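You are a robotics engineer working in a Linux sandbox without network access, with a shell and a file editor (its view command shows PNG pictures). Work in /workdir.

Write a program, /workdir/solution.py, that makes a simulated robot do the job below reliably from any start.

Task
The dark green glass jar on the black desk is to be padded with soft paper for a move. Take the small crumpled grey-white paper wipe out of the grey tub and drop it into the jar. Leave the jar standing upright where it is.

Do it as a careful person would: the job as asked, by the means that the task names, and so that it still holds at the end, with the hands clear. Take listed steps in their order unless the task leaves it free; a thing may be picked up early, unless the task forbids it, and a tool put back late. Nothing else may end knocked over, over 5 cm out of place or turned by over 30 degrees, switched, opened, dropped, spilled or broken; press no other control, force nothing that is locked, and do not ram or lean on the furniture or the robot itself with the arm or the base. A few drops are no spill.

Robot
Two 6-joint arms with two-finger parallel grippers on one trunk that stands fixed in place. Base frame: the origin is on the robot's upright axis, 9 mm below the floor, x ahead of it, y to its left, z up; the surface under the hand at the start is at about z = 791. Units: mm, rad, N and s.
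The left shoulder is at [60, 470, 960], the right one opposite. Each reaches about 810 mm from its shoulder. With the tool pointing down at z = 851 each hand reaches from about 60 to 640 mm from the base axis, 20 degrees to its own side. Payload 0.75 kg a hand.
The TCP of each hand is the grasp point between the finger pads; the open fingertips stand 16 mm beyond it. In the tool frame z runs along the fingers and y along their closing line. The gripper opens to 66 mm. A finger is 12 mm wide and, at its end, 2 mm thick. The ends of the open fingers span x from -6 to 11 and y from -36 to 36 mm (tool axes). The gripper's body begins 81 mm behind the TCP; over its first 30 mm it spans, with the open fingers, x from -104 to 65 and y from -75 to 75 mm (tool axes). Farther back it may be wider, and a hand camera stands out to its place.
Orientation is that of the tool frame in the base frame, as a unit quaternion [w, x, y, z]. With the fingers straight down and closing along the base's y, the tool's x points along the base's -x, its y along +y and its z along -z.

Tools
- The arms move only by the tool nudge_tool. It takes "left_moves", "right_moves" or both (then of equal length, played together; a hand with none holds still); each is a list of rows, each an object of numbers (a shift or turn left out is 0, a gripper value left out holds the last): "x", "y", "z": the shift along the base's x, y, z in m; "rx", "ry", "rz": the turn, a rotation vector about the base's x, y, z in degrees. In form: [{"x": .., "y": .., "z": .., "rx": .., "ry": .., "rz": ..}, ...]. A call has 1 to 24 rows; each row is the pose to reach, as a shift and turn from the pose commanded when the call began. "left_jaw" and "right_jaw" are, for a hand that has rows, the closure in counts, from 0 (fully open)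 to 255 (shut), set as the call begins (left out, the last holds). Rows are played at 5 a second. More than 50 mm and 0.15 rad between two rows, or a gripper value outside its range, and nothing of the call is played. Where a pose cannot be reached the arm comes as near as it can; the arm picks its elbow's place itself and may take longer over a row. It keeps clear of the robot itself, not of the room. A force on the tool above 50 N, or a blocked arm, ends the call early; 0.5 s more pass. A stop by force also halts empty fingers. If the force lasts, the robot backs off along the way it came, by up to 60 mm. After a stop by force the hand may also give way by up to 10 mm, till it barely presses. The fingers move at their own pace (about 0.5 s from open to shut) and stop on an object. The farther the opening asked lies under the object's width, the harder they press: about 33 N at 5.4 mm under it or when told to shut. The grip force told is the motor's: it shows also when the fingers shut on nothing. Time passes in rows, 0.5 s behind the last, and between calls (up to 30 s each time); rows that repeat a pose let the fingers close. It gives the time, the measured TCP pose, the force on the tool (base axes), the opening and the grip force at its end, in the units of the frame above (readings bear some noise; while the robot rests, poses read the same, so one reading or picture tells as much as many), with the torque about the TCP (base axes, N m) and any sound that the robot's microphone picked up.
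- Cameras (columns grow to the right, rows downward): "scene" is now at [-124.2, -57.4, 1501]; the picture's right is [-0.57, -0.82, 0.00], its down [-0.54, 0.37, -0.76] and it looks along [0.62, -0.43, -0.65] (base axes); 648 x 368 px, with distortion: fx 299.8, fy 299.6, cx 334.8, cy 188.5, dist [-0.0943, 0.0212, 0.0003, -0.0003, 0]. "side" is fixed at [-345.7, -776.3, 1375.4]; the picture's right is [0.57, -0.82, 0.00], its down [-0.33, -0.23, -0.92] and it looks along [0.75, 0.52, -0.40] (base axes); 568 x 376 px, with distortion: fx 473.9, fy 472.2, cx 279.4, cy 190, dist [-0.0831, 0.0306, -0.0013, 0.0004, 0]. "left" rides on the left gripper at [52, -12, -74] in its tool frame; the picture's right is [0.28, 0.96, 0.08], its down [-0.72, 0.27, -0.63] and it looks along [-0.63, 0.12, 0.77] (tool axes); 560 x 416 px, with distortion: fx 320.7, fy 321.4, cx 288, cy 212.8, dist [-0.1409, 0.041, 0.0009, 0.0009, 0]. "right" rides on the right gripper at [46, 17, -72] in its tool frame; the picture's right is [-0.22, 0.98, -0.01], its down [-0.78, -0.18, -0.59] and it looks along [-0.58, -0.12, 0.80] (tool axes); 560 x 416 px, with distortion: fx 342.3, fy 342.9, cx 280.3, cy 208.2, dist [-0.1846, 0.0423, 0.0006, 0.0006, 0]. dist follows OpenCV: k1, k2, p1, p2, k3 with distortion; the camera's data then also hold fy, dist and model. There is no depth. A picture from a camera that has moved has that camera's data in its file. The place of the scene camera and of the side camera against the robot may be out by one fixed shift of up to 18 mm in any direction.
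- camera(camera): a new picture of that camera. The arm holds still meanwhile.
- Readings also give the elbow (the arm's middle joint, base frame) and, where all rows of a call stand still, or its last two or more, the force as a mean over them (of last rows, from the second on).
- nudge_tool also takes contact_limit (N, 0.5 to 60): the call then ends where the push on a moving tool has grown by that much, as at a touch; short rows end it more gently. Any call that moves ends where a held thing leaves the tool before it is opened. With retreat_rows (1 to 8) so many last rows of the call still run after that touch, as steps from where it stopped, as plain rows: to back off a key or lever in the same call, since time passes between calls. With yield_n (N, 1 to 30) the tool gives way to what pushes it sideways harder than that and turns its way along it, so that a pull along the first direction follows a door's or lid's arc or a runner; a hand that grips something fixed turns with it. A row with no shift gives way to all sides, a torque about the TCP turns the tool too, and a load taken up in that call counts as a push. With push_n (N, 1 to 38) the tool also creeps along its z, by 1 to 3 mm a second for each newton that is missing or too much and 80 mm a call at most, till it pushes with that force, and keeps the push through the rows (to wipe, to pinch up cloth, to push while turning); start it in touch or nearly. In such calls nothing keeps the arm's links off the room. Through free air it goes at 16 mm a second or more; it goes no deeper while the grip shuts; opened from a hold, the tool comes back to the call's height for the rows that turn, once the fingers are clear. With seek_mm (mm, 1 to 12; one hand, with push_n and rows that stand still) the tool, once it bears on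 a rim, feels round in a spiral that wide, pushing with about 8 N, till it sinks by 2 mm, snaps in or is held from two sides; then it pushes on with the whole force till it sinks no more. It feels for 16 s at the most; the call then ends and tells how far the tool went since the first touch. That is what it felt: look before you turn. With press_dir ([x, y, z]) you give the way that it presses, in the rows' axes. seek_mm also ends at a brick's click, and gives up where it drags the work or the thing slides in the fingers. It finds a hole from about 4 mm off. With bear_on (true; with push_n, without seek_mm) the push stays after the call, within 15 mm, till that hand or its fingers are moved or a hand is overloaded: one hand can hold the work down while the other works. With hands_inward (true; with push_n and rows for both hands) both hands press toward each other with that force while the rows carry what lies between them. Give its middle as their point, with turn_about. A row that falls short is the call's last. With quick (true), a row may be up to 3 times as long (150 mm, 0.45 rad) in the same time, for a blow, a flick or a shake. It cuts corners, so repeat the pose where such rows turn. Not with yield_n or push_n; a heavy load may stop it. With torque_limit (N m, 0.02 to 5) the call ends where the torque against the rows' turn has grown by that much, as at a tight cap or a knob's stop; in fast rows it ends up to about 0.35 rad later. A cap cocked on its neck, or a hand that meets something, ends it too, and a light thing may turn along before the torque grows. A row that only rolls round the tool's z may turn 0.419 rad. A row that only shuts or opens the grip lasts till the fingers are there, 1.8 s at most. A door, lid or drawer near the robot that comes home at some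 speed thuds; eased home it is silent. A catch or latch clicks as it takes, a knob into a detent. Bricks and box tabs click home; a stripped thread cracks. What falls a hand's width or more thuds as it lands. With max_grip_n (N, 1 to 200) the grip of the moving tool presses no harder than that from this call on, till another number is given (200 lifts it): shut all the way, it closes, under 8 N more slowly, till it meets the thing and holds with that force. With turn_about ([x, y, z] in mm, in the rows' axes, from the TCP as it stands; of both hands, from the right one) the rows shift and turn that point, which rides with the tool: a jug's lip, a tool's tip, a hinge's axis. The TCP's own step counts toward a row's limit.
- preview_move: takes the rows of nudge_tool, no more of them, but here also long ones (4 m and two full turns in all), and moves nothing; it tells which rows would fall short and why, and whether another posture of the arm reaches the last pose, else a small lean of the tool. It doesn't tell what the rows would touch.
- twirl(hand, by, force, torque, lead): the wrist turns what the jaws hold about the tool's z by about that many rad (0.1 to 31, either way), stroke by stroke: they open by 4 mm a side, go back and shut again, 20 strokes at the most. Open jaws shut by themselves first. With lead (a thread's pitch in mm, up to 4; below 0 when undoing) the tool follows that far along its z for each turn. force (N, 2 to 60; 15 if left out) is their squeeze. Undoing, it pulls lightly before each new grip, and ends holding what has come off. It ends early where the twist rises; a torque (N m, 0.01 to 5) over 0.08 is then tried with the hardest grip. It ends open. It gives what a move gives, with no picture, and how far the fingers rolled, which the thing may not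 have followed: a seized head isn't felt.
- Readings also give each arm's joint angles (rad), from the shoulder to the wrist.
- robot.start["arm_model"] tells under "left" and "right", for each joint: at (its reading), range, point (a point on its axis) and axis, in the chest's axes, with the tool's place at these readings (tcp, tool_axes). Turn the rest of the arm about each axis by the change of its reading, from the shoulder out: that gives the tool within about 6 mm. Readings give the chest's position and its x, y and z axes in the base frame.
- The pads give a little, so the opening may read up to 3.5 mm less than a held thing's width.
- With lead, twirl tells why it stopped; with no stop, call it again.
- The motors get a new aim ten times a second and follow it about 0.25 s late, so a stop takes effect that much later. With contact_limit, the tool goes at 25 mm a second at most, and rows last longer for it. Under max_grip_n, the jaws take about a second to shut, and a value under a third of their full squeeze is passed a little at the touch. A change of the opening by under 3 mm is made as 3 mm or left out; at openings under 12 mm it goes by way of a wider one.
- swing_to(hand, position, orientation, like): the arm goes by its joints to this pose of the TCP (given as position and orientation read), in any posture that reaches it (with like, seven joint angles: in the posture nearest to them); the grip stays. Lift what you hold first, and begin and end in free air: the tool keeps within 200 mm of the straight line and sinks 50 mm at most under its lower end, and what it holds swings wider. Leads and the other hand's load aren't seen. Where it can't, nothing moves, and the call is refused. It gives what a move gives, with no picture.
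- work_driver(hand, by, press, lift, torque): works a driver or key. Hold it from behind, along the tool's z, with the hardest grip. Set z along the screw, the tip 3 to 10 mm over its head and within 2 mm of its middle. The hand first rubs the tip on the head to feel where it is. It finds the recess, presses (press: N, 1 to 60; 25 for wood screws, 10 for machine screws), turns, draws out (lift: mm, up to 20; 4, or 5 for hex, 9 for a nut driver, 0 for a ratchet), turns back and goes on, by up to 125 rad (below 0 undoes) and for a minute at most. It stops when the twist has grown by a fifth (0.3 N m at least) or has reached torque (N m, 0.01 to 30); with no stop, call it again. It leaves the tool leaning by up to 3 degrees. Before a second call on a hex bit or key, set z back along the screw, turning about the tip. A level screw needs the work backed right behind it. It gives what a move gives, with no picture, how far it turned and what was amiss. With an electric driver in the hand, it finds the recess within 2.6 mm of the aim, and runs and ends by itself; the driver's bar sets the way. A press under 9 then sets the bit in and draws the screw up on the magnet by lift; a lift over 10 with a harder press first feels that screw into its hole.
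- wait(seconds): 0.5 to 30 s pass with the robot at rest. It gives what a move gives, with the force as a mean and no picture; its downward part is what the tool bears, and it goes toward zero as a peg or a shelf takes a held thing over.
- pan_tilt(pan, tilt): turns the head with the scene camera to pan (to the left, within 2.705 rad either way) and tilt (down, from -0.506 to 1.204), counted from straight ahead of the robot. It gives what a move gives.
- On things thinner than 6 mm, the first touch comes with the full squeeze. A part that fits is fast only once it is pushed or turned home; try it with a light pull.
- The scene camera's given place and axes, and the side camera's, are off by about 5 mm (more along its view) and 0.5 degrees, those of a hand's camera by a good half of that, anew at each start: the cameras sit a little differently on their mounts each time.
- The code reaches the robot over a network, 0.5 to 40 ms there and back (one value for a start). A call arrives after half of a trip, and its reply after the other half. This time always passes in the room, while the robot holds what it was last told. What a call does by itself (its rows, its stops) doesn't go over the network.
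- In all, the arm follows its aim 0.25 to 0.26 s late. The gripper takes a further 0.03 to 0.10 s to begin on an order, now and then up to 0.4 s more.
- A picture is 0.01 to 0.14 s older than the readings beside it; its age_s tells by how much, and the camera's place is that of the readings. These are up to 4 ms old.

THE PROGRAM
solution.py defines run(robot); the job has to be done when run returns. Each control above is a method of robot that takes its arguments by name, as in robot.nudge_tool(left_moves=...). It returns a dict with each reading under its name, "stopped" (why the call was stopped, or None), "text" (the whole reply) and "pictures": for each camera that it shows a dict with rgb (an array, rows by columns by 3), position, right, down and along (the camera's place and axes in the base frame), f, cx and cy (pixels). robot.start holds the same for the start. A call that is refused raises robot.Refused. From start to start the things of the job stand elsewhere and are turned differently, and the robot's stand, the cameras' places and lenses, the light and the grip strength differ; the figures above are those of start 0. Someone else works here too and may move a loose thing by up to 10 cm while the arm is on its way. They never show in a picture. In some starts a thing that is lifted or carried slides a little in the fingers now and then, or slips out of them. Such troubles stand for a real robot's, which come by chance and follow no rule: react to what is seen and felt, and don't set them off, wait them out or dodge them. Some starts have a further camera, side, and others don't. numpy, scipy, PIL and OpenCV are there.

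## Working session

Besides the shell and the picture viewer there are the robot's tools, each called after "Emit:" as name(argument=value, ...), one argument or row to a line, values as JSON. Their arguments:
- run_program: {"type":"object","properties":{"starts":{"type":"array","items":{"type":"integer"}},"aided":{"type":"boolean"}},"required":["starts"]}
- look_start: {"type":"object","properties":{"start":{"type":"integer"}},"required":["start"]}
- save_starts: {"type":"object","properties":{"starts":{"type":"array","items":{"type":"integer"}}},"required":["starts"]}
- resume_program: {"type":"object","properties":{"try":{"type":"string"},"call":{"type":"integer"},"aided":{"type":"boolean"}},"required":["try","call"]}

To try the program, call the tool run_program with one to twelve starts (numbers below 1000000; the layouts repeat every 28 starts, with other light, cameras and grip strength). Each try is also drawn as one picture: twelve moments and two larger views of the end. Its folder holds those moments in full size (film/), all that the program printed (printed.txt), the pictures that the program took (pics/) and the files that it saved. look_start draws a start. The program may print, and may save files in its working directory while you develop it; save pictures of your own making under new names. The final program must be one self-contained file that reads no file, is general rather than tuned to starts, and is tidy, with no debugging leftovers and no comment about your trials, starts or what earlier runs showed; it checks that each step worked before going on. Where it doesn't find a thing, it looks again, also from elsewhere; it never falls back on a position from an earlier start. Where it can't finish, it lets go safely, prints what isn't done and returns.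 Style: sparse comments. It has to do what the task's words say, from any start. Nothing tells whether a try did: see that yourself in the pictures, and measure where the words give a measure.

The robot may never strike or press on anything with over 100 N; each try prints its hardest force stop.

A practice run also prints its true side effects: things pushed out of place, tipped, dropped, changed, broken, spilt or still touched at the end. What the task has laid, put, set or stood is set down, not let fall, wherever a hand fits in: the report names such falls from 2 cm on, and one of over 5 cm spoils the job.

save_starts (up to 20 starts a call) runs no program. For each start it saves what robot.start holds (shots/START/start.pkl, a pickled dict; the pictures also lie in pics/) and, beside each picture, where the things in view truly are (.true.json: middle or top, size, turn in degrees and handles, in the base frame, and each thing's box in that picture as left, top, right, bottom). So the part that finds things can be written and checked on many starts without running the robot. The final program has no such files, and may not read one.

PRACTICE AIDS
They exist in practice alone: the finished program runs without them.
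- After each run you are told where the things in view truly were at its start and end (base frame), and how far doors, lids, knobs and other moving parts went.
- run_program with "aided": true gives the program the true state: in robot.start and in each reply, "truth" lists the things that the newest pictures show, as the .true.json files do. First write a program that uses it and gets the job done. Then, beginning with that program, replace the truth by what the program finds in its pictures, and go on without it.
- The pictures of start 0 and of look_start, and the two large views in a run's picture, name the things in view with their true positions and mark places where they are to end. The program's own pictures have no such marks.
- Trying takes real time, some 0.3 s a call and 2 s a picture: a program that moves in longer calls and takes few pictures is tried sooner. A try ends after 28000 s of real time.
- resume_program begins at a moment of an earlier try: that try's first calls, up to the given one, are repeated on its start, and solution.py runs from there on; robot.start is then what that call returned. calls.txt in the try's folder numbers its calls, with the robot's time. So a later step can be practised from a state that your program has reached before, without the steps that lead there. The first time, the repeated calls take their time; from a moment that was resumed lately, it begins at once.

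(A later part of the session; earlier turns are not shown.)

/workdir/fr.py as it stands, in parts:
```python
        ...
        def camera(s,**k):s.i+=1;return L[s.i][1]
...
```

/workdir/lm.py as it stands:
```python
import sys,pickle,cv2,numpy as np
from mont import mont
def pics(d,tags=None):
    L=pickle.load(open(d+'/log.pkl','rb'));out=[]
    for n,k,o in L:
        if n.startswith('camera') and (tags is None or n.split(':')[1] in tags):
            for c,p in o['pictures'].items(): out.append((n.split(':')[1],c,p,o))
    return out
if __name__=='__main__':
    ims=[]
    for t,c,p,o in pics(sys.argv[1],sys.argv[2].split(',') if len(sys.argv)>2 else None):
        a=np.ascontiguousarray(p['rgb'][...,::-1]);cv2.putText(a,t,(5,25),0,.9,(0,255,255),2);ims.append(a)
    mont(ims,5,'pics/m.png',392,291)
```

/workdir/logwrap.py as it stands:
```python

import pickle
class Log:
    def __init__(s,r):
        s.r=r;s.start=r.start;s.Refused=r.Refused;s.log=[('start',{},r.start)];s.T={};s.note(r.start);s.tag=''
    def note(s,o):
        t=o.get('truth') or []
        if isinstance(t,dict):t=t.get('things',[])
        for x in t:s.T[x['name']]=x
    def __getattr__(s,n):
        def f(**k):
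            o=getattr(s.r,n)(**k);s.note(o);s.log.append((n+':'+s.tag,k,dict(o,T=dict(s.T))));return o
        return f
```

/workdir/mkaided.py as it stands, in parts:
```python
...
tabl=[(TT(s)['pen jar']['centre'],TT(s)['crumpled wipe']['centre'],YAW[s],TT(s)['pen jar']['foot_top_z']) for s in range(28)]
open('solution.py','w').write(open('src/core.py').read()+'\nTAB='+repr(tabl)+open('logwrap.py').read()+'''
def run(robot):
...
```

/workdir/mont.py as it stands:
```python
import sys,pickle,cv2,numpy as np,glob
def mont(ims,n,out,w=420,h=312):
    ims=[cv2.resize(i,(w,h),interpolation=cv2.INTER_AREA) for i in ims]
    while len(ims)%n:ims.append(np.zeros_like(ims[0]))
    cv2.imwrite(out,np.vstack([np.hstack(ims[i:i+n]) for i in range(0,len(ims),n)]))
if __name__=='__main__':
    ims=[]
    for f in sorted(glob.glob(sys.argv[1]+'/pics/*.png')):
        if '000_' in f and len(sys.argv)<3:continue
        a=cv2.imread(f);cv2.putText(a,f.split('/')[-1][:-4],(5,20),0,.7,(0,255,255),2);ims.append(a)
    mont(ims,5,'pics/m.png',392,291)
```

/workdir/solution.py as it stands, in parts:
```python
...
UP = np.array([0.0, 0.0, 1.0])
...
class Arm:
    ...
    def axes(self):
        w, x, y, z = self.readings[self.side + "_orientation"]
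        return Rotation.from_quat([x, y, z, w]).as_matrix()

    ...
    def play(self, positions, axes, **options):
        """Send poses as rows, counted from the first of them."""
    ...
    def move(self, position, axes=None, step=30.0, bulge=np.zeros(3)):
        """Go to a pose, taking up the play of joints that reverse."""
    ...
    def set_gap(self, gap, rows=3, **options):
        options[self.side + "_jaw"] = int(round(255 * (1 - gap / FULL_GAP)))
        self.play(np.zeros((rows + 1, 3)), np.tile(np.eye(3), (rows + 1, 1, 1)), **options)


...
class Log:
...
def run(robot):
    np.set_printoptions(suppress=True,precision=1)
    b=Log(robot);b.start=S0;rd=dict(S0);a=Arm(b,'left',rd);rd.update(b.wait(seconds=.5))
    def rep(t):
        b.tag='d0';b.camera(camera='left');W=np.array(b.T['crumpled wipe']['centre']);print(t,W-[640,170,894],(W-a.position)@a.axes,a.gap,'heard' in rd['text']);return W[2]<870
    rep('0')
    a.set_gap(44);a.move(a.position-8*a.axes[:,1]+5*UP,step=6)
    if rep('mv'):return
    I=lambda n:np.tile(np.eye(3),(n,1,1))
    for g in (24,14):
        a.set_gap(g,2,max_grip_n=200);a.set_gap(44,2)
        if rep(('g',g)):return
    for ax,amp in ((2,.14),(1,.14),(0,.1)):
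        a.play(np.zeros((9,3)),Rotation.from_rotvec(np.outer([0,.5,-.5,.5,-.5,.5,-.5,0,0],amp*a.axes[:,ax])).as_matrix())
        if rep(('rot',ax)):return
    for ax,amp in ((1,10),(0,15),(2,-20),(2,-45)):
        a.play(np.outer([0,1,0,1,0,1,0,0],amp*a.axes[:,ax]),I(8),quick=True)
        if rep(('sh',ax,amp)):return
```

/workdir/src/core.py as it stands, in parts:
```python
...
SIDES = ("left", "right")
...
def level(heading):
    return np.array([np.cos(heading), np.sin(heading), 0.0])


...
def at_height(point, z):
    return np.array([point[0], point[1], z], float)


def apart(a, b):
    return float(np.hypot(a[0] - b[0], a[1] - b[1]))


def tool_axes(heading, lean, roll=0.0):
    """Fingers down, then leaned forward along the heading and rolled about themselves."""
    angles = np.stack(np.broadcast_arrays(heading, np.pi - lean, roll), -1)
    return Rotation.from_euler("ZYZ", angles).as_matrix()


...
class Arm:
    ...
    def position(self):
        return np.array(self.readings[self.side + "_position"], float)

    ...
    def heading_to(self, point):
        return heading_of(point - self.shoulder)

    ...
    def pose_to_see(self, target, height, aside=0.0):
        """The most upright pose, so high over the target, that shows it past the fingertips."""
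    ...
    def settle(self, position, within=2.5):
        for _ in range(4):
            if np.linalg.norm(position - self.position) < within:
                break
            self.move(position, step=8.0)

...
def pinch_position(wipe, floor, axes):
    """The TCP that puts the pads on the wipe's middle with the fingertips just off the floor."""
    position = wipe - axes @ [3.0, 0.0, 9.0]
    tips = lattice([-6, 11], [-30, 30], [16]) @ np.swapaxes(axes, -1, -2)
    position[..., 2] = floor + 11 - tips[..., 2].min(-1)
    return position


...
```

View /workdir/pics/m.png

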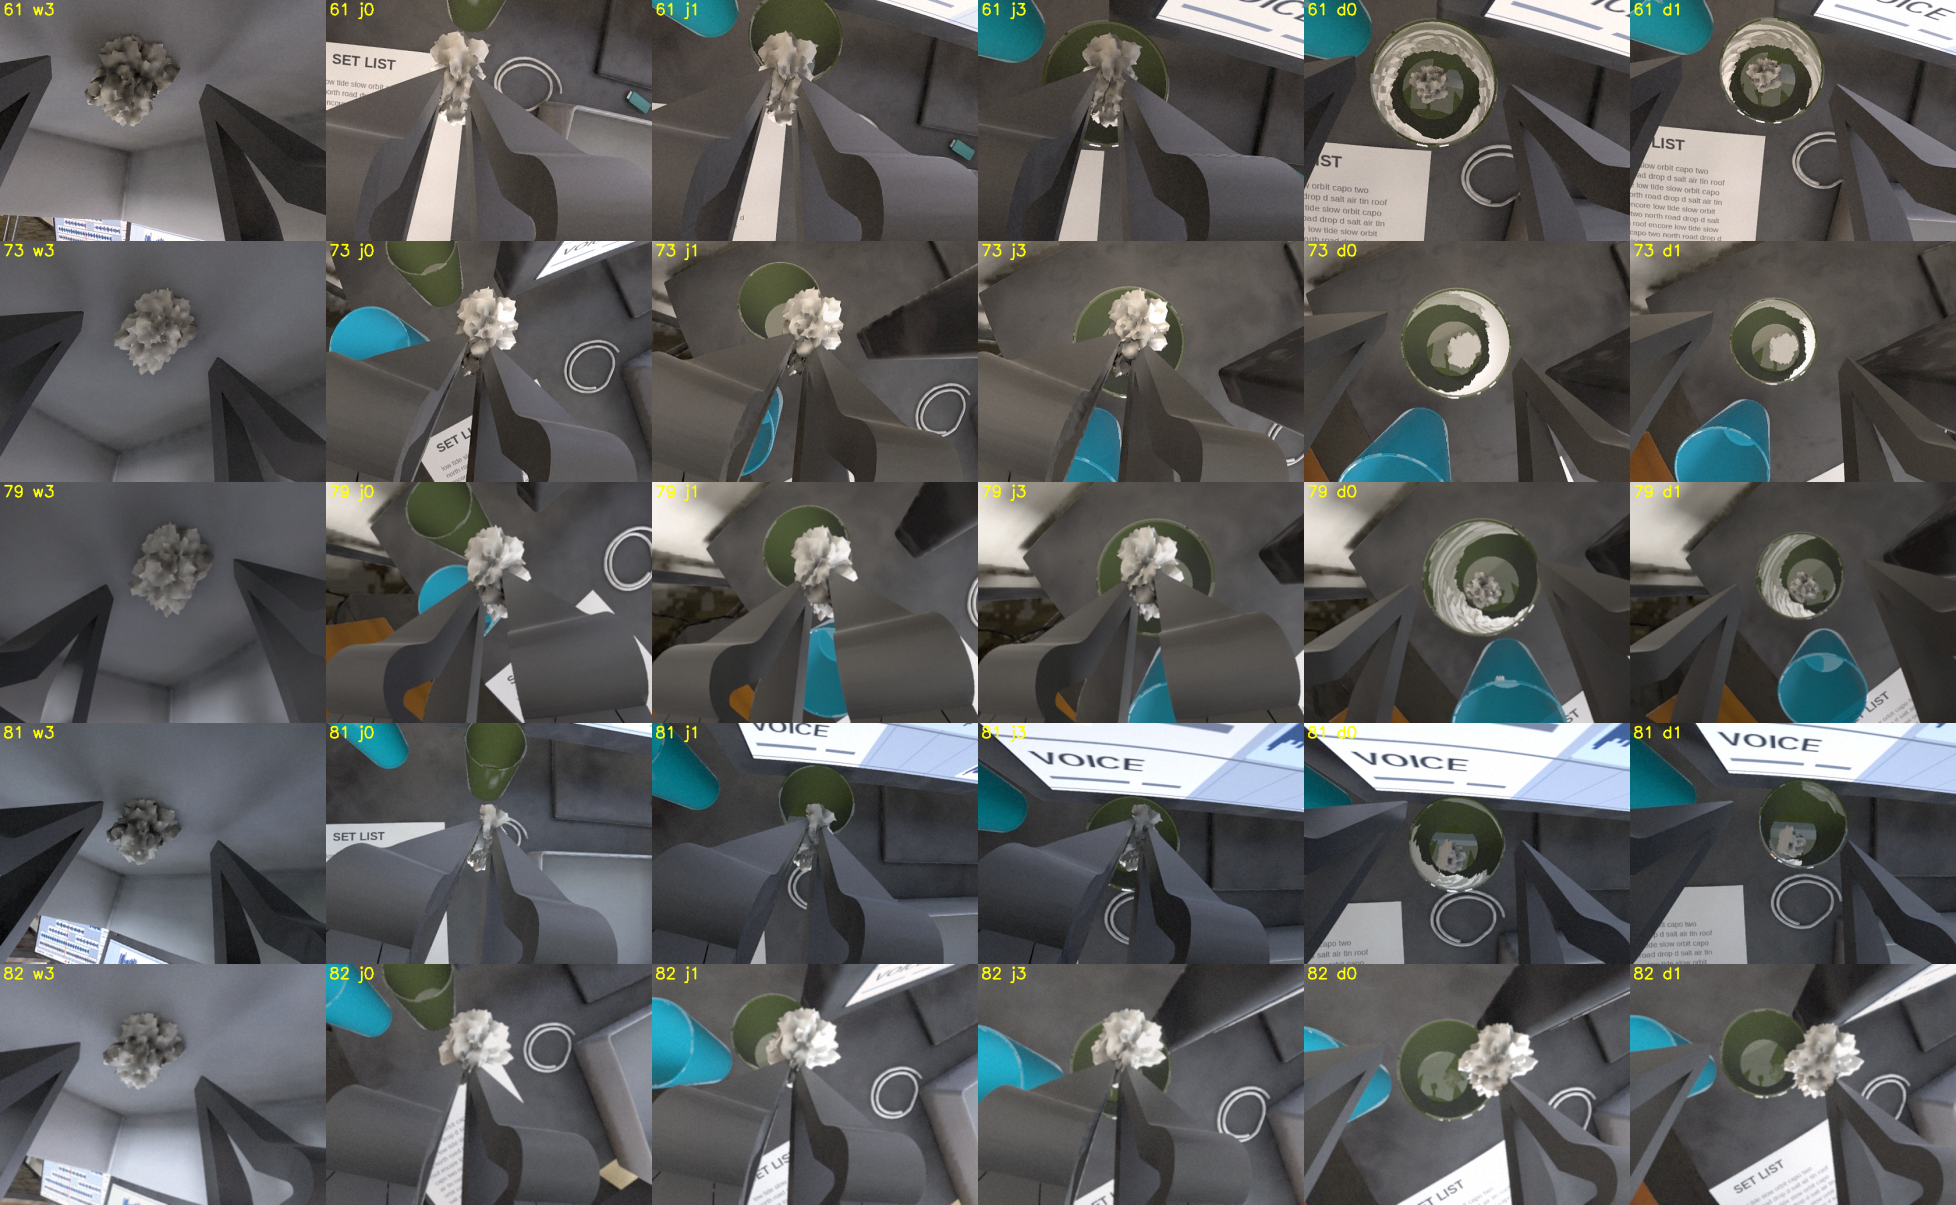

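Emit:
resume_program(
  try="runs/006_start82",
  call=38,
  aided=true,
)

```text
start 82: the program ran to its end; ended at 58 s after 22 calls; force stops 0; side effects: scrap is still touched; picture: runs/008_start82/film.png
truly, at the start (base frame, mm): crumpled wipe middle [379.0, -137.0, 784.0]; pen jar middle [640.0, 170.0, 831.0], turned 103.0 degrees; grey parts tub middle [359.0, -167.0, 815.0], turned -90.0 degrees; set list middle [373.0, 211.0, 770.0], its own corners [[220.0, 309.0, 769.0], [237.0, 92.0, 771.0], [526.0, 114.0, 769.0], [509.0, 330.0, 769.0]], 100% lying open; synthesizer high b key middle [374.0, 407.0, 876.0], turned to -0.0 degrees (shut 0.0, open 4.0); computer mouse middle [331.0, -384.0, 788.0], turned -98.0 degrees; synthesizer high a key middle [374.0, 432.0, 876.0], turned to -0.0 degrees (shut 0.0, open 4.0); synthesizer high a sharp key middle [418.0, 419.0, 886.0], turned to -0.0 degrees (shut 0.0, open 4.0); coiled data cable middle [508.0, 28.0, 771.0]; synthesizer high g sharp key middle [418.0, 444.0, 886.0], turned to -0.0 degrees (shut 0.0, open 4.0); synthesizer high g key middle [374.0, 456.0, 876.0], turned to -0.0 degrees (shut 0.0, open 4.0); synthesizer volume knob middle [494.0, 439.0, 927.0], turned to 0.0 degrees (shut 0.0, open 270.0); note block middle [500.0, -378.0, 811.0], turned -87.0 degrees; synthesizer high f sharp key middle [418.0, 469.0, 886.0], turned to -0.0 degrees (shut 0.0, open 4.0)
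truly, at the end (base frame, mm): crumpled wipe middle [653.0, 165.0, 918.0]; pen jar middle [640.0, 170.0, 831.0], turned 103.0 degrees; drinking glass middle [674.0, 263.0, 837.0], turned -85.0 degrees; coiled data cable middle [508.0, 28.0, 771.0]; synthesizer tempo knob middle [549.0, 447.0, 971.0], turned to 0.0 degrees (shut 0.0, open 270.0); modular synth pan knob middle [724.0, 371.0, 1139.0], turned to 135.0 degrees (shut 0.0, open 270.0); modular synth power switch middle [640.0, 385.0, 1144.0], turned to -0.0 degrees (shut 0.0, open 50.0); synthesizer volume knob middle [494.0, 439.0, 927.0], turned to 0.0 degrees (shut 0.0, open 270.0); modular synth volume knob middle [755.0, 401.0, 1139.0], turned to 0.0 degrees (shut 0.0, open 270.0); set list middle [373.0, 211.0, 770.0], its own corners [[220.0, 309.0, 769.0], [237.0, 92.0, 771.0], [526.0, 114.0, 769.0], [509.0, 330.0, 769.0]], 100% lying open; synthesizer high a sharp key middle [418.0, 419.0, 886.0], turned to -0.0 degrees (shut 0.0, open 4.0); computer mouse middle [331.0, -384.0, 788.0], turned -98.0 degrees; green patch cable free plug middle [669.0, 447.0, 1147.0], turned -90.0 degrees; modular synth step two knob middle [724.0, 445.0, 1139.0], turned to 135.0 degrees (shut 0.0, open 270.0); orange patch cable source plug middle [579.0, 444.0, 1147.0], turned -90.0 degrees; synthesizer high g sharp key middle [418.0, 444.0, 886.0], turned to -0.0 degrees (shut 0.0, open 4.0)
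truly, parts that move: synthesizer high b key turns from 0 (shut) to 4 (open) degrees: -0 at the start, -0 to -0 on the way, -0 at the end; synthesizer high a key turns from 0 (shut) to 4 (open) degrees: -0 at the start, -0 to -0 on the way, -0 at the end; synthesizer high a sharp key turns from 0 (shut) to 4 (open) degrees: -0 at the start, -0 to -0 on the way, -0 at the end; synthesizer high g sharp key turns from 0 (shut) to 4 (open) degrees: -0 at the start, -0 to -0 on the way, -0 at the end; synthesizer high g key turns from 0 (shut) to 4 (open) degrees: -0 at the start, -0 to -0 on the way, -0 at the end; synthesizer volume knob turns from 0 (shut) to 270 (open) degrees: 0 at the start, 0 to 0 on the way, 0 at the end; synthesizer high f sharp key turns from 0 (shut) to 4 (open) degrees: -0 at the start, -0 to -0 on the way, -0 at the end; synthesizer tempo knob turns from 0 (shut) to 270 (open) degrees: 0 at the start, 0 to 0 on the way, 0 at the end
0 [ 5. -2. 29.] [11.5 -3.3 14.1] 2.6 False
24 [ 4. -8. 26.] [12.2  1.9 17.3] 24.3 False
44 [ -3. -15.  25.] [12.4 12.1 16.9] 44.5 False
mv [11. -4. 20.] [12.6 11.5 17.4] 44.5 False
8 [12. -4. 22.] [12.6 11.4 17. ] 44.5 False
8 [11. -3. 20.] [12.1 11.5 17.1] 44.5 False
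16 [11. -4. 20.] [12.6 12.2 17.8] 44.5 False
16 [12. -4. 20.] [12.6 12.5 17.9] 44.5 False
30 [11. -6. 20.] [12.9 12.6 18. ] 44.5 False
30 [11. -6. 21.] [12.9 12.9 18. ] 44.5 False
45 [13. -5. 24.] [12.7 12.3 17.9] 44.5 False
```

```bash
cd /workdir && python3 - <<'E'
s=open('solution.py').read()
a=s.index("    for g in (24,44):")
s=s[:a]+'''    a.set_gap(44);a.move(a.position-8*a.axes[:,1]+5*UP,step=6)
    if rep('mv'):return
    I=lambda n:np.tile(np.eye(3),(n,1,1))
    for g in (24,14):
        a.set_gap(g,2,max_grip_n=200);a.set_gap(44,2)
        if rep(('g',g)):return
    for ax,amp in ((2,.14),(1,.14),(0,.1)):
        a.play(np.zeros((9,3)),Rotation.from_rotvec(np.outer([0,.5,-.5,.5,-.5,.5,-.5,0,0],amp*a.axes[:,ax])).as_matrix())
        if rep(('rot',ax)):return
    for ax,amp in ((1,10),(0,15),(2,-20),(2,-45)):
        a.play(np.outer([0,1,0,1,0,1,0,0],amp*a.axes[:,ax]),I(8),quick=True)
        if rep(('sh',ax,amp)):return
'''
open('solution.py','w').write(s)
E
tail -14 solution.py | cut -c1-150; python3 -m py_compile solution.py && echo ok
```

```text
        b.tag='d0';b.camera(camera='left');W=np.array(b.T['crumpled wipe']['centre']);print(t,W-[640,170,894],(W-a.position)@a.axes,a.gap,'heard' in r
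    rep('0')
    a.set_gap(44);a.move(a.position-8*a.axes[:,1]+5*UP,step=6)
    if rep('mv'):return
    I=lambda n:np.tile(np.eye(3),(n,1,1))
    for g in (24,14):
        a.set_gap(g,2,max_grip_n=200);a.set_gap(44,2)
        if rep(('g',g)):return
    for ax,amp in ((2,.14),(1,.14),(0,.1)):
        a.play(np.zeros((9,3)),Rotation.from_rotvec(np.outer([0,.5,-.5,.5,-.5,.5,-.5,0,0],amp*a.axes[:,ax])).as_matrix())
        if rep(('rot',ax)):return
    for ax,amp in ((1,10),(0,15),(2,-20),(2,-45)):
        a.play(np.outer([0,1,0,1,0,1,0,0],amp*a.axes[:,ax]),I(8),quick=True)
        if rep(('sh',ax,amp)):return
ok
```

Emit:
resume_program(
  try="runs/006_start82",
  call=38,
  aided=true,
)

```text
start 82: the program ran to its end; ended at 67 s after 25 calls; force stops 0; side effects: scrap is still touched; picture: runs/009_start82/film.png
truly, at the start (base frame, mm): crumpled wipe middle [379.0, -137.0, 784.0]; pen jar middle [640.0, 170.0, 831.0], turned 103.0 degrees; grey parts tub middle [359.0, -167.0, 815.0], turned -90.0 degrees; set list middle [373.0, 211.0, 770.0], its own corners [[220.0, 309.0, 769.0], [237.0, 92.0, 771.0], [526.0, 114.0, 769.0], [509.0, 330.0, 769.0]], 100% lying open; synthesizer high b key middle [374.0, 407.0, 876.0], turned to -0.0 degrees (shut 0.0, open 4.0); computer mouse middle [331.0, -384.0, 788.0], turned -98.0 degrees; synthesizer high a key middle [374.0, 432.0, 876.0], turned to -0.0 degrees (shut 0.0, open 4.0); synthesizer high a sharp key middle [418.0, 419.0, 886.0], turned to -0.0 degrees (shut 0.0, open 4.0); coiled data cable middle [508.0, 28.0, 771.0]; synthesizer high g sharp key middle [418.0, 444.0, 886.0], turned to -0.0 degrees (shut 0.0, open 4.0); synthesizer high g key middle [374.0, 456.0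, 876.0], turned to -0.0 degrees (shut 0.0, open 4.0); synthesizer volume knob middle [494.0, 439.0, 927.0], turned to 0.0 degrees (shut 0.0, open 270.0); note block middle [500.0, -378.0, 811.0], turned -87.0 degrees; synthesizer high f sharp key middle [418.0, 469.0, 886.0], turned to -0.0 degrees (shut 0.0, open 4.0)
truly, at the end (base frame, mm): crumpled wipe middle [646.0, 162.0, 920.0]; pen jar middle [640.0, 170.0, 831.0], turned 103.0 degrees; drinking glass middle [674.0, 263.0, 837.0], turned -85.0 degrees; coiled data cable middle [508.0, 28.0, 771.0]; synthesizer tempo knob middle [549.0, 447.0, 971.0], turned to 0.0 degrees (shut 0.0, open 270.0); modular synth pan knob middle [724.0, 371.0, 1139.0], turned to 135.0 degrees (shut 0.0, open 270.0); modular synth power switch middle [640.0, 385.0, 1144.0], turned to -0.0 degrees (shut 0.0, open 50.0); synthesizer volume knob middle [494.0, 439.0, 927.0], turned to 0.0 degrees (shut 0.0, open 270.0); set list middle [373.0, 211.0, 770.0], its own corners [[220.0, 309.0, 769.0], [237.0, 92.0, 771.0], [526.0, 114.0, 769.0], [509.0, 330.0, 769.0]], 100% lying open; modular synth volume knob middle [755.0, 401.0, 1139.0], turned to 0.0 degrees (shut 0.0, open 270.0); synthesizer high a sharp key middle [418.0, 419.0, 886.0], turned to -0.0 degrees (shut 0.0, open 4.0); computer mouse middle [331.0, -384.0, 788.0], turned -98.0 degrees; green patch cable free plug middle [669.0, 447.0, 1147.0], turned -90.0 degrees; orange patch cable source plug middle [579.0, 444.0, 1147.0], turned -90.0 degrees; modular synth step two knob middle [724.0, 445.0, 1139.0], turned to 135.0 degrees (shut 0.0, open 270.0); synthesizer high g sharp key middle [418.0, 444.0, 886.0], turned to -0.0 degrees (shut 0.0, open 4.0)
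truly, parts that move: synthesizer high b key turns from 0 (shut) to 4 (open) degrees: -0 at the start, -0 to -0 on the way, -0 at the end; synthesizer high a key turns from 0 (shut) to 4 (open) degrees: -0 at the start, -0 to -0 on the way, -0 at the end; synthesizer high a sharp key turns from 0 (shut) to 4 (open) degrees: -0 at the start, -0 to -0 on the way, -0 at the end; synthesizer high g sharp key turns from 0 (shut) to 4 (open) degrees: -0 at the start, -0 to -0 on the way, -0 at the end; synthesizer high g key turns from 0 (shut) to 4 (open) degrees: -0 at the start, -0 to -0 on the way, -0 at the end; synthesizer volume knob turns from 0 (shut) to 270 (open) degrees: 0 at the start, 0 to 0 on the way, 0 at the end; synthesizer high f sharp key turns from 0 (shut) to 4 (open) degrees: -0 at the start, -0 to -0 on the way, -0 at the end; synthesizer tempo knob turns from 0 (shut) to 270 (open) degrees: 0 at the start, 0 to 0 on the way, 0 at the end
0 [ 5. -2. 29.] [11.5 -3.3 14.1] 2.6 False
mv [ 5. -8. 25.] [12.1 11.5 16.8] 44.2 False
('g', 24) [ 7. -8. 25.] [12.1 11.8 17.4] 44.2 False
('g', 14) [ 8. -8. 26.] [13.2 11.  16.9] 44.2 False
('rot', 2) [ 7. -8. 25.] [12.2 11.6 17. ] 44.2 False
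('rot', 1) [ 7. -8. 18.] [12.8 11.7 16.4] 44.2 False
('rot', 0) [ 7. -7. 16.] [12.4 11.8 17.8] 44.2 False
('sh', 1, 10) [ 6. -9. 15.] [12.8 12.5 17.8] 44.2 False
('sh', 0, 15) [ 7. -9.  9.] [13.1 12.2 17. ] 44.2 False
('sh', 2, -20) [ 5. -8. 21.] [13.4 12.4 17.8] 44.2 False
('sh', 2, -45) [ 6. -8. 26.] [12.4 12.6 17.4] 44.2 False
```

```bash
cd /workdir && python3 - <<'E'
from lm import *
import glob
P=[p[2]['rgb'][...,::-1] for p in pics('runs/006_start82',['w3','h0','h1','j0','j2','j3']) if p[1]!='scene']+[cv2.imread(f) for f in sorted(glob.glob('runs/007_start82/pics/*left.png'))[-10:-7]]
ims=[np.ascontiguousarray((255*(p[40:280,130:430]/255.)**.7).astype(np.uint8)) for p in P]
mont(ims,5,'pics/m.png',375,300)
E
grep -E "^(w3|h0|j3)" runs/006*/out.txt | sed 's/\[.*in hand//'
```

```text
runs/006_start61/out.txt:w3 left  [ 5.7  1.4 15.8] 66.0
runs/006_start61/out.txt:h0 left  [ 6.7  1.9 14. ] 9.9
runs/006_start61/out.txt:j3 left  [ 4.7 -3.1 16. ] 8.6
runs/006_start73/out.txt:w3 left  [ 8.9 -0.2 16.7] 66.0
runs/006_start73/out.txt:h0 left  [ 7.2  0.6 14. ] 6.8
runs/006_start73/out.txt:j3 left  [ 9.   1.6 15.4] 6.5
runs/006_start79/out.txt:w3 right  [ 3.3  0.1 13.3] 66.1
runs/006_start79/out.txt:h0 right  [ 2.1 -1.8 10.8] 9.1
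runs/006_start79/out.txt:j3 right  [ 7.7  0.3 10.7] 9.1
runs/006_start81/out.txt:w3 left  [ 6.6  0.5 17.7] 66.0
runs/006_start81/out.txt:h0 left  [ 6.7  9.9 16. ] 6.6
runs/006_start81/out.txt:j3 left  [-4.  -8.7 19.4] 6.6
runs/006_start82/out.txt:w3 left  [ 5.4  0.6 16.1] 65.9
runs/006_start82/out.txt:h0 left  [ 6.5  2.5 14. ] 2.6
runs/006_start82/out.txt:j3 left  [11.5 -3.5 14.2] 2.6
```

View /workdir/pics/m.png

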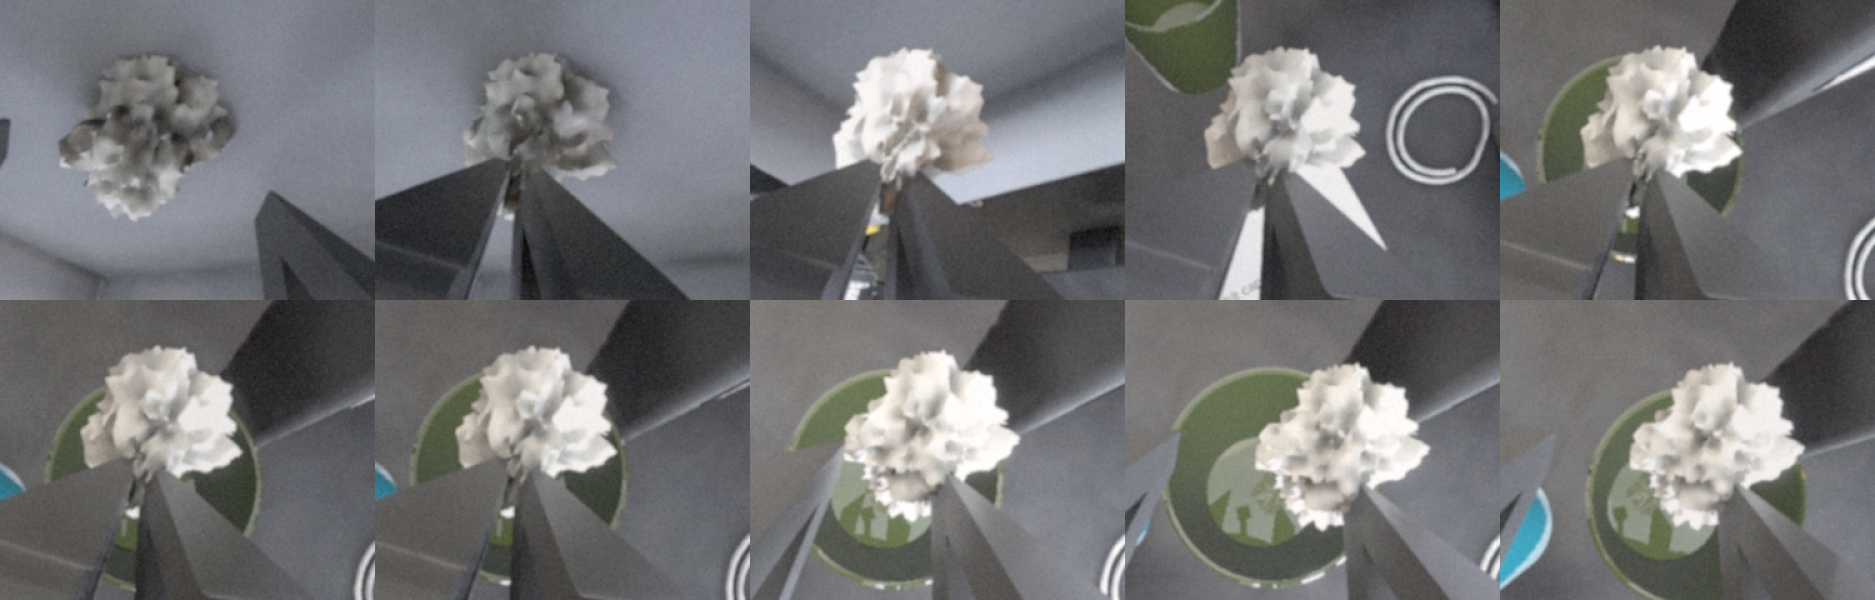

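```bash
cd /workdir && cat src/core.py logwrap.py > solution.py && cat >> solution.py <<'E'
def run(robot):
    b=Log(robot);out=[]
    try: go(b,out)
    except Trouble as e: print(e)
    finally: pickle.dump(out,open('out.pkl','wb'))
def go(b,out):
    W=lambda:np.array(b.T['crumpled wipe']['centre'])
    rd=dict(b.start);A={s:Arm(b,s,rd) for s in SIDES};rng=np.random.default_rng(int(b.start['pictures']['scene']['f']*100))
    for x in A.values():x.move(x.shoulder+[190,0,max(130,x.position[2]-960)],tool_axes(0,0),step=40)
    b.camera(camera='scene');dz=b.T['pen jar']['foot_top_z'][0]
    a=min(A.values(),key=lambda a:apart(a.shoulder,W()));W0=W();h=a.heading_to(W0)
    a.move(*a.pose_to_see(W0,190))
    for g in (10,14,18):
        a.set_gap(g,4);out.append(dict(g=g,empty=1,gap=a.gap,F=rd[a.side+'_grip_force']));a.set_gap(66,1)
    def inh():b.camera(camera=a.side);b.log.clear();return (W()-a.position)@a.axes
    for i in range(36):
        g=(10,14,18)[i%3];R=tool_axes(h,rng.uniform(.1,.4));w=W()
        if apart(w,W0)>55:print('rolled');return
        p=pinch_position(w,dz+2,R)+level(h)*rng.uniform(-9,6)+UP*rng.uniform(-2,6)+R[:,1]*rng.uniform(-5,5)
        a.move(p+40*UP,R);a.move(p,step=8);a.settle(p);e=(w-a.position)@a.axes
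        a.set_gap(g,4);r=dict(g=g,e=e,gap=a.gap,F=rd[a.side+'_grip_force']);out.append(r)
        try:
            a.move(a.position+70*UP);a.move(W0+35*UP)
        except Trouble as t:r['stop']=str(t)
        r['F2']=rd[a.side+'_grip_force'];r['in']=inh();r['held']=W()[2]>W0[2]+12
        a.set_gap(66,2);inh();r['cling']=W()[2]>W0[2]+12
        for k in range(4):
            if W()[2]<W0[2]+12:break
            s=np.sign(inh()[1]);q=at_height(a.position,p[2]-2*k)
            a.move(q,step=8);a.move(q+s*30*a.axes[:,1],step=8);a.move(a.position+30*UP);inh();r['rubs']=k+1;r['free']=W()[2]<W0[2]+12
E
python3 -m py_compile solution.py && echo ok
```

```text
ok
```

Emit:
run_program(
  starts=[48,54,33,38],
  aided=true,
)

```text
start 48: the program ran to its end; ended at 2 s after 1 calls; force stops 1, the hardest at 50 N; side effects: gig bag was pushed out of place; gig bag is still touched; picture: runs/010_start48/film.png
truly, at the start (base frame, mm): crumpled wipe middle [454.0, -549.0, 794.0]; pen jar middle [690.0, -278.0, 843.0], turned 60.0 degrees; synthesizer low e key middle [547.0, 464.0, 890.0], turned to -0.0 degrees (shut 0.0, open 4.0); synthesizer low f key middle [545.0, 439.0, 890.0], turned to -0.0 degrees (shut 0.0, open 4.0); synthesizer low d key middle [550.0, 490.0, 890.0], turned to -0.0 degrees (shut 0.0, open 4.0); synthesizer low g key middle [543.0, 414.0, 890.0], turned to -0.0 degrees (shut 0.0, open 4.0); synthesizer low c key middle [552.0, 515.0, 890.0], turned to -0.0 degrees (shut 0.0, open 4.0); synthesizer low a key middle [540.0, 389.0, 890.0], turned to -0.0 degrees (shut 0.0, open 4.0); synthesizer low b key middle [538.0, 363.0, 890.0], turned to -0.0 degrees (shut 0.0, open 4.0); synthesizer low d sharp key middle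 [594.0, 473.0, 900.0], turned to -0.0 degrees (shut 0.0, open 4.0); synthesizer low f sharp key middle [590.0, 422.0, 900.0], turned to -0.0 degrees (shut 0.0, open 4.0); synthesizer mid c key middle [536.0, 338.0, 890.0], turned to -0.0 degrees (shut 0.0, open 4.0); synthesizer low c sharp key middle [597.0, 498.0, 900.0], turned to -0.0 degrees (shut 0.0, open 4.0); synthesizer low g sharp key middle [587.0, 397.0, 900.0], turned to -0.0 degrees (shut 0.0, open 4.0); synthesizer mod wheel middle [566.0, 573.0, 888.0], turned to 0.0 degrees (shut 0.0, open 70.0); synthesizer low a sharp key middle [585.0, 372.0, 900.0], turned to -0.0 degrees (shut 0.0, open 4.0)
truly, at the end (base frame, mm): crumpled wipe middle [454.0, -549.0, 794.0]; pen jar middle [690.0, -278.0, 843.0], turned 60.0 degrees; synthesizer low f key middle [545.0, 439.0, 890.0], turned to -0.0 degrees (shut 0.0, open 4.0); synthesizer low e key middle [547.0, 464.0, 890.0], turned to -0.0 degrees (shut 0.0, open 4.0); synthesizer low g key middle [543.0, 414.0, 890.0], turned to -0.0 degrees (shut 0.0, open 4.0); synthesizer low d key middle [550.0, 490.0, 890.0], turned to -0.0 degrees (shut 0.0, open 4.0); grey parts tub middle [432.0, -577.0, 825.0], turned -95.0 degrees; synthesizer low a key middle [540.0, 389.0, 890.0], turned to -0.0 degrees (shut 0.0, open 4.0); synthesizer low c key middle [552.0, 515.0, 890.0], turned to -0.0 degrees (shut 0.0, open 4.0); synthesizer low b key middle [538.0, 363.0, 890.0], turned to -0.0 degrees (shut 0.0, open 4.0); synthesizer mid c key middle [536.0, 338.0, 890.0], turned to -0.0 degrees (shut 0.0, open 4.0); synthesizer mid d key middle [533.0, 313.0, 890.0], turned to -0.0 degrees (shut 0.0, open 4.0); synthesizer mod wheel middle [566.0, 573.0, 888.0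], turned to 0.0 degrees (shut 0.0, open 70.0); synthesizer low f sharp key middle [590.0, 422.0, 900.0], turned to -0.0 degrees (shut 0.0, open 4.0); synthesizer low d sharp key middle [594.0, 473.0, 900.0], turned to -0.0 degrees (shut 0.0, open 4.0); synthesizer mid e key middle [531.0, 288.0, 890.0], turned to -0.0 degrees (shut 0.0, open 4.0)
truly, parts that move: synthesizer low e key turns from 0 (shut) to 4 (open) degrees: -0 at the start, -0 to -0 on the way, -0 at the end; synthesizer low f key turns from 0 (shut) to 4 (open) degrees: -0 at the start, -0 to -0 on the way, -0 at the end; synthesizer low d key turns from 0 (shut) to 4 (open) degrees: -0 at the start, -0 to -0 on the way, -0 at the end; synthesizer low g key turns from 0 (shut) to 4 (open) degrees: -0 at the start, -0 to -0 on the way, -0 at the end; synthesizer low c key turns from 0 (shut) to 4 (open) degrees: -0 at the start, -0 to -0 on the way, -0 at the end; synthesizer low a key turns from 0 (shut) to 4 (open) degrees: -0 at the start, -0 to -0 on the way, -0 at the end; synthesizer low b key turns from 0 (shut) to 4 (open) degrees: -0 at the start, -0 to -0 on the way, -0 at the end; synthesizer low d sharp key turns from 0 (shut) to 4 (open) degrees: -0 at the start, -0 to -0 on the way, -0 at the end
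the left arm was stopped in row 4 (left hand): the force on the tool passed its limit at 50 N (the readings are from after the stop); the commanded pose is now the measured one

start 54: the program ran to its end; ended at 21 s after 13 calls; force stops 0; side effects: scrap is still touched; picture: runs/010_start54/film.png
truly, at the start (base frame, mm): crumpled wipe middle [379.0, -137.0, 784.0]; pen jar middle [640.0, 170.0, 831.0], turned 103.0 degrees; grey parts tub middle [359.0, -167.0, 815.0], turned -90.0 degrees; set list middle [373.0, 211.0, 770.0], its own corners [[220.0, 309.0, 769.0], [237.0, 92.0, 771.0], [526.0, 114.0, 769.0], [509.0, 330.0, 769.0]], 100% lying open; synthesizer high b key middle [374.0, 407.0, 876.0], turned to -0.0 degrees (shut 0.0, open 4.0); synthesizer high a key middle [374.0, 432.0, 876.0], turned to -0.0 degrees (shut 0.0, open 4.0); synthesizer high a sharp key middle [418.0, 419.0, 886.0], turned to -0.0 degrees (shut 0.0, open 4.0); computer mouse middle [331.0, -384.0, 788.0], turned -98.0 degrees; coiled data cable middle [508.0, 28.0, 771.0]; synthesizer high g key middle [374.0, 456.0, 876.0], turned to -0.0 degrees (shut 0.0, open 4.0); synthesizer high g sharp key middle [418.0, 444.0, 886.0], turned to -0.0 degrees (shut 0.0, open 4.0); synthesizer volume knob middle [494.0, 439.0, 927.0], turned to 0.0 degrees (shut 0.0, open 270.0); synthesizer high f sharp key middle [418.0, 469.0, 886.0], turned to -0.0 degrees (shut 0.0, open 4.0); synthesizer high f key middle [374.0, 481.0, 876.0], turned to -0.0 degrees (shut 0.0, open 4.0); note block middle [500.0, -378.0, 811.0], turned -87.0 degrees
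truly, at the end (base frame, mm): crumpled wipe middle [381.0, -138.0, 784.0]; pen jar middle [640.0, 170.0, 831.0], turned 103.0 degrees; grey parts tub middle [359.0, -167.0, 815.0], turned -90.0 degrees; coiled data cable middle [508.0, 28.0, 771.0]; computer mouse middle [331.0, -384.0, 788.0], turned -98.0 degrees; synthesizer high g key middle [374.0, 456.0, 876.0], turned to -0.0 degrees (shut 0.0, open 4.0); synthesizer high f key middle [374.0, 481.0, 876.0], turned to -0.0 degrees (shut 0.0, open 4.0); synthesizer high a key middle [374.0, 432.0, 876.0], turned to -0.0 degrees (shut 0.0, open 4.0); synthesizer high e key middle [374.0, 505.0, 876.0], turned to -0.0 degrees (shut 0.0, open 4.0); synthesizer high b key middle [374.0, 407.0, 876.0], turned to -0.0 degrees (shut 0.0, open 4.0); synthesizer high d key middle [373.0, 530.0, 876.0], turned to -0.0 degrees (shut 0.0, open 4.0); note block middle [500.0, -378.0, 811.0], turned -87.0 degrees; synthesizer high c key middle [373.0, 555.0, 876.0], turned to -0.0 degrees (shut 0.0, open 4.0); synthesizer high f sharp key middle [418.0, 469.0, 886.0], turned to -0.0 degrees (shut 0.0, open 4.0); synthesizer high g sharp key middle [418.0, 444.0, 886.0], turned to -0.0 degrees (shut 0.0, open 4.0); synthesizer high a sharp key middle [418.0, 419.0, 886.0], turned to -0.0 degrees (shut 0.0, open 4.0)
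truly, parts that move: synthesizer high b key turns from 0 (shut) to 4 (open) degrees: -0 at the start, -0 to -0 on the way, -0 at the end; synthesizer high a key turns from 0 (shut) to 4 (open) degrees: -0 at the start, -0 to -0 on the way, -0 at the end; synthesizer high a sharp key turns from 0 (shut) to 4 (open) degrees: -0 at the start, -0 to -0 on the way, -0 at the end; synthesizer high g key turns from 0 (shut) to 4 (open) degrees: -0 at the start, -0 to -0 on the way, -0 at the end; synthesizer high g sharp key turns from 0 (shut) to 4 (open) degrees: -0 at the start, -0 to -0 on the way, -0 at the end; synthesizer volume knob turns from 0 (shut) to 270 (open) degrees: 0 at the start, 0 to 0 on the way, 0 at the end; synthesizer high f sharp key turns from 0 (shut) to 4 (open) degrees: -0 at the start, -0 to -0 on the way, -0 at the end; synthesizer high f key turns from 0 (shut) to 4 (open) degrees: -0 at the start, -0 to -0 on the way, -0 at the end
the right arm was stopped in row 4 (right hand): the held thing left the tool; the commanded pose is now the measured one

start 33: the program ran to its end; ended at 55 s after 45 calls; force stops 0; side effects: scrap is still touched; picture: runs/010_start33/film.png
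truly, at the start (base frame, mm): crumpled wipe middle [384.0, -132.0, 709.0]; pen jar middle [579.0, 109.0, 750.0], turned -95.0 degrees; set list middle [372.0, 181.0, 694.0], its own corners [[228.0, 263.0, 693.0], [253.0, 66.0, 696.0], [516.0, 98.0, 694.0], [492.0, 296.0, 694.0]], 100% lying open; synthesizer high b key middle [365.0, 360.0, 792.0], turned to -0.0 degrees (shut 0.0, open 4.0); synthesizer power switch middle [514.0, 369.0, 875.0], turned to -0.0 degrees (shut 0.0, open 50.0); synthesizer high a sharp key middle [405.0, 373.0, 801.0], turned to -0.0 degrees (shut 0.0, open 4.0); grey parts tub middle [366.0, -160.0, 739.0], turned -87.0 degrees; synthesizer high a key middle [363.0, 382.0, 792.0], turned to -0.0 degrees (shut 0.0, open 4.0); synthesizer volume knob middle [473.0, 394.0, 838.0], turned to 0.0 degrees (shut 0.0, open 270.0); synthesizer high g sharp key middle [404.0, 396.0, 801.0], turned to -0.0 degrees (shut 0.0, open 4.0); synthesizer tempo knob middle [523.0, 404.0, 878.0], turned to 0.0 degrees (shut 0.0, open 270.0); coiled data cable middle [505.0, 21.0, 696.0]; synthesizer high g key middle [362.0, 405.0, 792.0], turned to -0.0 degrees (shut 0.0, open 4.0); synthesizer high f sharp key middle [402.0, 418.0, 801.0], turned to -0.0 degrees (shut 0.0, open 4.0); synthesizer high f key middle [361.0, 427.0, 792.0], turned to -0.0 degrees (shut 0.0, open 4.0); drinking glass middle [616.0, 211.0, 759.0], turned -73.0 degrees
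truly, at the end (base frame, mm): crumpled wipe middle [400.0, -132.0, 710.0]; pen jar middle [579.0, 109.0, 750.0], turned -95.0 degrees; grey parts tub middle [366.0, -160.0, 739.0], turned -87.0 degrees; coiled data cable middle [505.0, 21.0, 696.0]; note block middle [514.0, -353.0, 729.0], turned -84.0 degrees; yellow patch cable middle [499.0, 558.0, 1011.0]; computer mouse middle [389.0, -418.0, 713.0], turned -90.0 degrees; green patch cable source plug middle [546.0, 483.0, 1039.0], turned -87.0 degrees; blue patch cable source plug middle [543.0, 550.0, 1039.0], turned -87.0 degrees; orange patch cable middle [555.0, 517.0, 1113.0]; orange patch cable source plug middle [550.0, 403.0, 1039.0], turned -87.0 degrees; set list middle [372.0, 181.0, 694.0], its own corners [[228.0, 263.0, 693.0], [253.0, 66.0, 696.0], [516.0, 98.0, 694.0], [492.0, 296.0, 694.0]], 100% lying open; synthesizer high d key middle [359.0, 472.0, 792.0], turned to -0.0 degrees (shut 0.0, open 4.0); synthesizer high c key middle [358.0, 495.0, 792.0], turned to -0.0 degrees (shut 0.0, open 4.0); synthesizer high e key middle [360.0, 450.0, 792.0], turned to -0.0 degrees (shut 0.0, open 4.0); synthesizer mid b key middle [356.0, 517.0, 792.0], turned to -0.0 degrees (shut 0.0, open 4.0)
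truly, parts that move: synthesizer high b key turns from 0 (shut) to 4 (open) degrees: -0 at the start, -0 to -0 on the way, -0 at the end; synthesizer power switch turns from 0 (shut) to 50 (open) degrees: -0 at the start, -0 to -0 on the way, -0 at the end; synthesizer high a sharp key turns from 0 (shut) to 4 (open) degrees: -0 at the start, -0 to -0 on the way, -0 at the end; synthesizer high a key turns from 0 (shut) to 4 (open) degrees: -0 at the start, -0 to -0 on the way, -0 at the end; synthesizer volume knob turns from 0 (shut) to 270 (open) degrees: 0 at the start, 0 to 0 on the way, 0 at the end; synthesizer high g sharp key turns from 0 (shut) to 4 (open) degrees: -0 at the start, -0 to -0 on the way, -0 at the end; synthesizer tempo knob turns from 0 (shut) to 270 (open) degrees: 0 at the start, 0 to 0 on the way, 0 at the end; synthesizer high g key turns from 0 (shut) to 4 (open) degrees: -0 at the start, -0 to -0 on the way, -0 at the end
the right arm was stopped in row 4 (right hand): the held thing left the tool; the commanded pose is now the measured one

start 38: the program ran to its end; ended at 98 s after 95 calls; force stops 0; side effects: scrap is still touched; picture: runs/010_start38/film.png
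truly, at the start (base frame, mm): crumpled wipe middle [435.0, -124.0, 708.0]; pen jar middle [635.0, 70.0, 748.0], turned -21.0 degrees; set list middle [432.0, 197.0, 693.0], its own corners [[296.0, 287.0, 692.0], [307.0, 91.0, 694.0], [569.0, 106.0, 692.0], [558.0, 302.0, 692.0]], 100% lying open; synthesizer high b key middle [437.0, 373.0, 789.0], turned to -0.0 degrees (shut 0.0, open 4.0); synthesizer high a key middle [437.0, 396.0, 789.0], turned to -0.0 degrees (shut 0.0, open 4.0); synthesizer high a sharp key middle [477.0, 384.0, 798.0], turned to -0.0 degrees (shut 0.0, open 4.0); synthesizer high g sharp key middle [477.0, 406.0, 798.0], turned to -0.0 degrees (shut 0.0, open 4.0); synthesizer high g key middle [437.0, 418.0, 789.0], turned to -0.0 degrees (shut 0.0, open 4.0); grey parts tub middle [414.0, -147.0, 739.0], turned -92.0 degrees; synthesizer volume knob middle [546.0, 400.0, 835.0], turned to 0.0 degrees (shut 0.0, open 270.0); synthesizer high f sharp key middle [478.0, 429.0, 798.0], turned to -0.0 degrees (shut 0.0, open 4.0); synthesizer high f key middle [438.0, 440.0, 789.0], turned to -0.0 degrees (shut 0.0, open 4.0); coiled data cable middle [553.0, 29.0, 694.0]; orange patch cable source plug middle [622.0, 404.0, 1034.0], turned -91.0 degrees; synthesizer tempo knob middle [596.0, 407.0, 874.0], turned to 0.0 degrees (shut 0.0, open 270.0); synthesizer high e key middle [438.0, 462.0, 789.0], turned to -0.0 degrees (shut 0.0, open 4.0)
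truly, at the end (base frame, mm): crumpled wipe middle [423.0, -115.0, 708.0]; pen jar middle [635.0, 70.0, 748.0], turned -21.0 degrees; grey parts tub middle [414.0, -147.0, 739.0], turned -92.0 degrees; coiled data cable middle [553.0, 29.0, 694.0]; note block middle [572.0, -375.0, 706.0], turned -44.0 degrees; computer mouse middle [379.0, -419.0, 710.0], turned -91.0 degrees; set list middle [432.0, 197.0, 693.0], its own corners [[296.0, 287.0, 692.0], [307.0, 91.0, 694.0], [569.0, 106.0, 692.0], [558.0, 302.0, 692.0]], 100% lying open; yellow patch cable middle [582.0, 560.0, 1005.0]; synthesizer high d key middle [438.0, 485.0, 789.0], turned to -0.0 degrees (shut 0.0, open 4.0); synthesizer high e key middle [438.0, 462.0, 789.0], turned to -0.0 degrees (shut 0.0, open 4.0); synthesizer high c key middle [438.0, 507.0, 789.0], turned to -0.0 degrees (shut 0.0, open 4.0); synthesizer high f key middle [438.0, 440.0, 789.0], turned to -0.0 degrees (shut 0.0, open 4.0); synthesizer mid b key middle [439.0, 529.0, 789.0], turned to -0.0 degrees (shut 0.0, open 4.0); synthesizer high g key middle [437.0, 418.0, 789.0], turned to -0.0 degrees (shut 0.0, open 4.0); monitor lead middle [668.0, -387.0, 706.0]; synthesizer mid a key middle [439.0, 552.0, 789.0], turned to -0.0 degrees (shut 0.0, open 4.0)
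truly, parts that move: synthesizer high b key turns from 0 (shut) to 4 (open) degrees: -0 at the start, -0 to -0 on the way, -0 at the end; synthesizer high a key turns from 0 (shut) to 4 (open) degrees: -0 at the start, -0 to -0 on the way, -0 at the end; synthesizer high a sharp key turns from 0 (shut) to 4 (open) degrees: -0 at the start, -0 to -0 on the way, -0 at the end; synthesizer high g sharp key turns from 0 (shut) to 4 (open) degrees: -0 at the start, -0 to -0 on the way, -0 at the end; synthesizer high g key turns from 0 (shut) to 4 (open) degrees: -0 at the start, -0 to -0 on the way, -0 at the end; synthesizer volume knob turns from 0 (shut) to 270 (open) degrees: 0 at the start, 0 to 0 on the way, 0 at the end; synthesizer high f sharp key turns from 0 (shut) to 4 (open) degrees: -0 at the start, -0 to -0 on the way, -0 at the end; synthesizer high f key turns from 0 (shut) to 4 (open) degrees: -0 at the start, -0 to -0 on the way, -0 at the end
the right arm was stopped in row 2 (right hand): the held thing left the tool; the commanded pose is now the measured one
```

```bash
cd /workdir && cat > t7.py <<'E'
import pickle,glob,sys,numpy as np
np.set_printoptions(suppress=True,precision=0)
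for f in sorted(glob.glob(sys.argv[1]+'*/out.pkl')):
    print(f)
    for r in pickle.load(open(f,'rb')):
        if 'empty' in r:print(' e',r['g'],r['gap'],r['F'],end='');continue
        print('\n',r['g'],r['e'],r['gap'],r['F'],r.get('F2'),r.get('in'),'held' if r.get('held') else 'LOST','CLING' if r.get('cling') else '',r.get('rubs',''),r.get('free',''),r.get('stop','')[40:70],end='')
    print()
E
python3 t7.py runs/010; tail -4 runs/010_start{54,33,38}/calls.txt
```

```text
runs/010_start33/out.pkl
 e 10 10.3 0.0 e 14 13.8 0.1 e 18 18.1 0.1
 10 [ 2.  2. 22.] 13.2 1.3 1.6 [-0.  1. 24.] held    
 14 [ 4. -0. 16.] 14.3 1.0 2.2 [ 4. -2. 16.] held    
 18 [ 3.  2. 19.] 18.1 0.8 0.3 [ 5. -0. 21.] held    
runs/010_start38/out.pkl
 e 10 10.6 0.1 e 14 14.2 0.1 e 18 18.2 0.1
 10 [ 8. -2. 19.] 10.6 2.2 1.9 [ 9.  1. 20.] held    
 14 [ 7. -4.  9.] 13.5 2.0 2.1 [9. 1. 8.] held    
 18 [ 4. -1. 19.] 16.8 0.6 0.6 [ 6. -1. 19.] held    
 10 [ 0.  2. 18.] 8.6 3.1 2.5 [-1.  1. 18.] held    
 14 [ 3.  3. 20.] 14.2 1.2 1.3 [ 1.  3. 20.] held    
 18 [-1. -3. 14.] 17.2 2.1 1.8 [-2.  2. 13.] held    
 10 [ 1. -4. 18.] 10.9 2.7 2.4 [ 1.  2. 18.] held    
 14 [ 3. -3. 18.] 13.5 1.9 1.2 [ 0.  2. 19.] held    
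 18 [ 3.  4. 20.] 16.8 0.9 0.9 [ 2.  1. 20.] held    
runs/010_start48/out.pkl

runs/010_start54/out.pkl
 e 10 10.6 0.0 e 14 14.0 0.1 e 18 18.5 0.1tail: option used in invalid context -- 4
```

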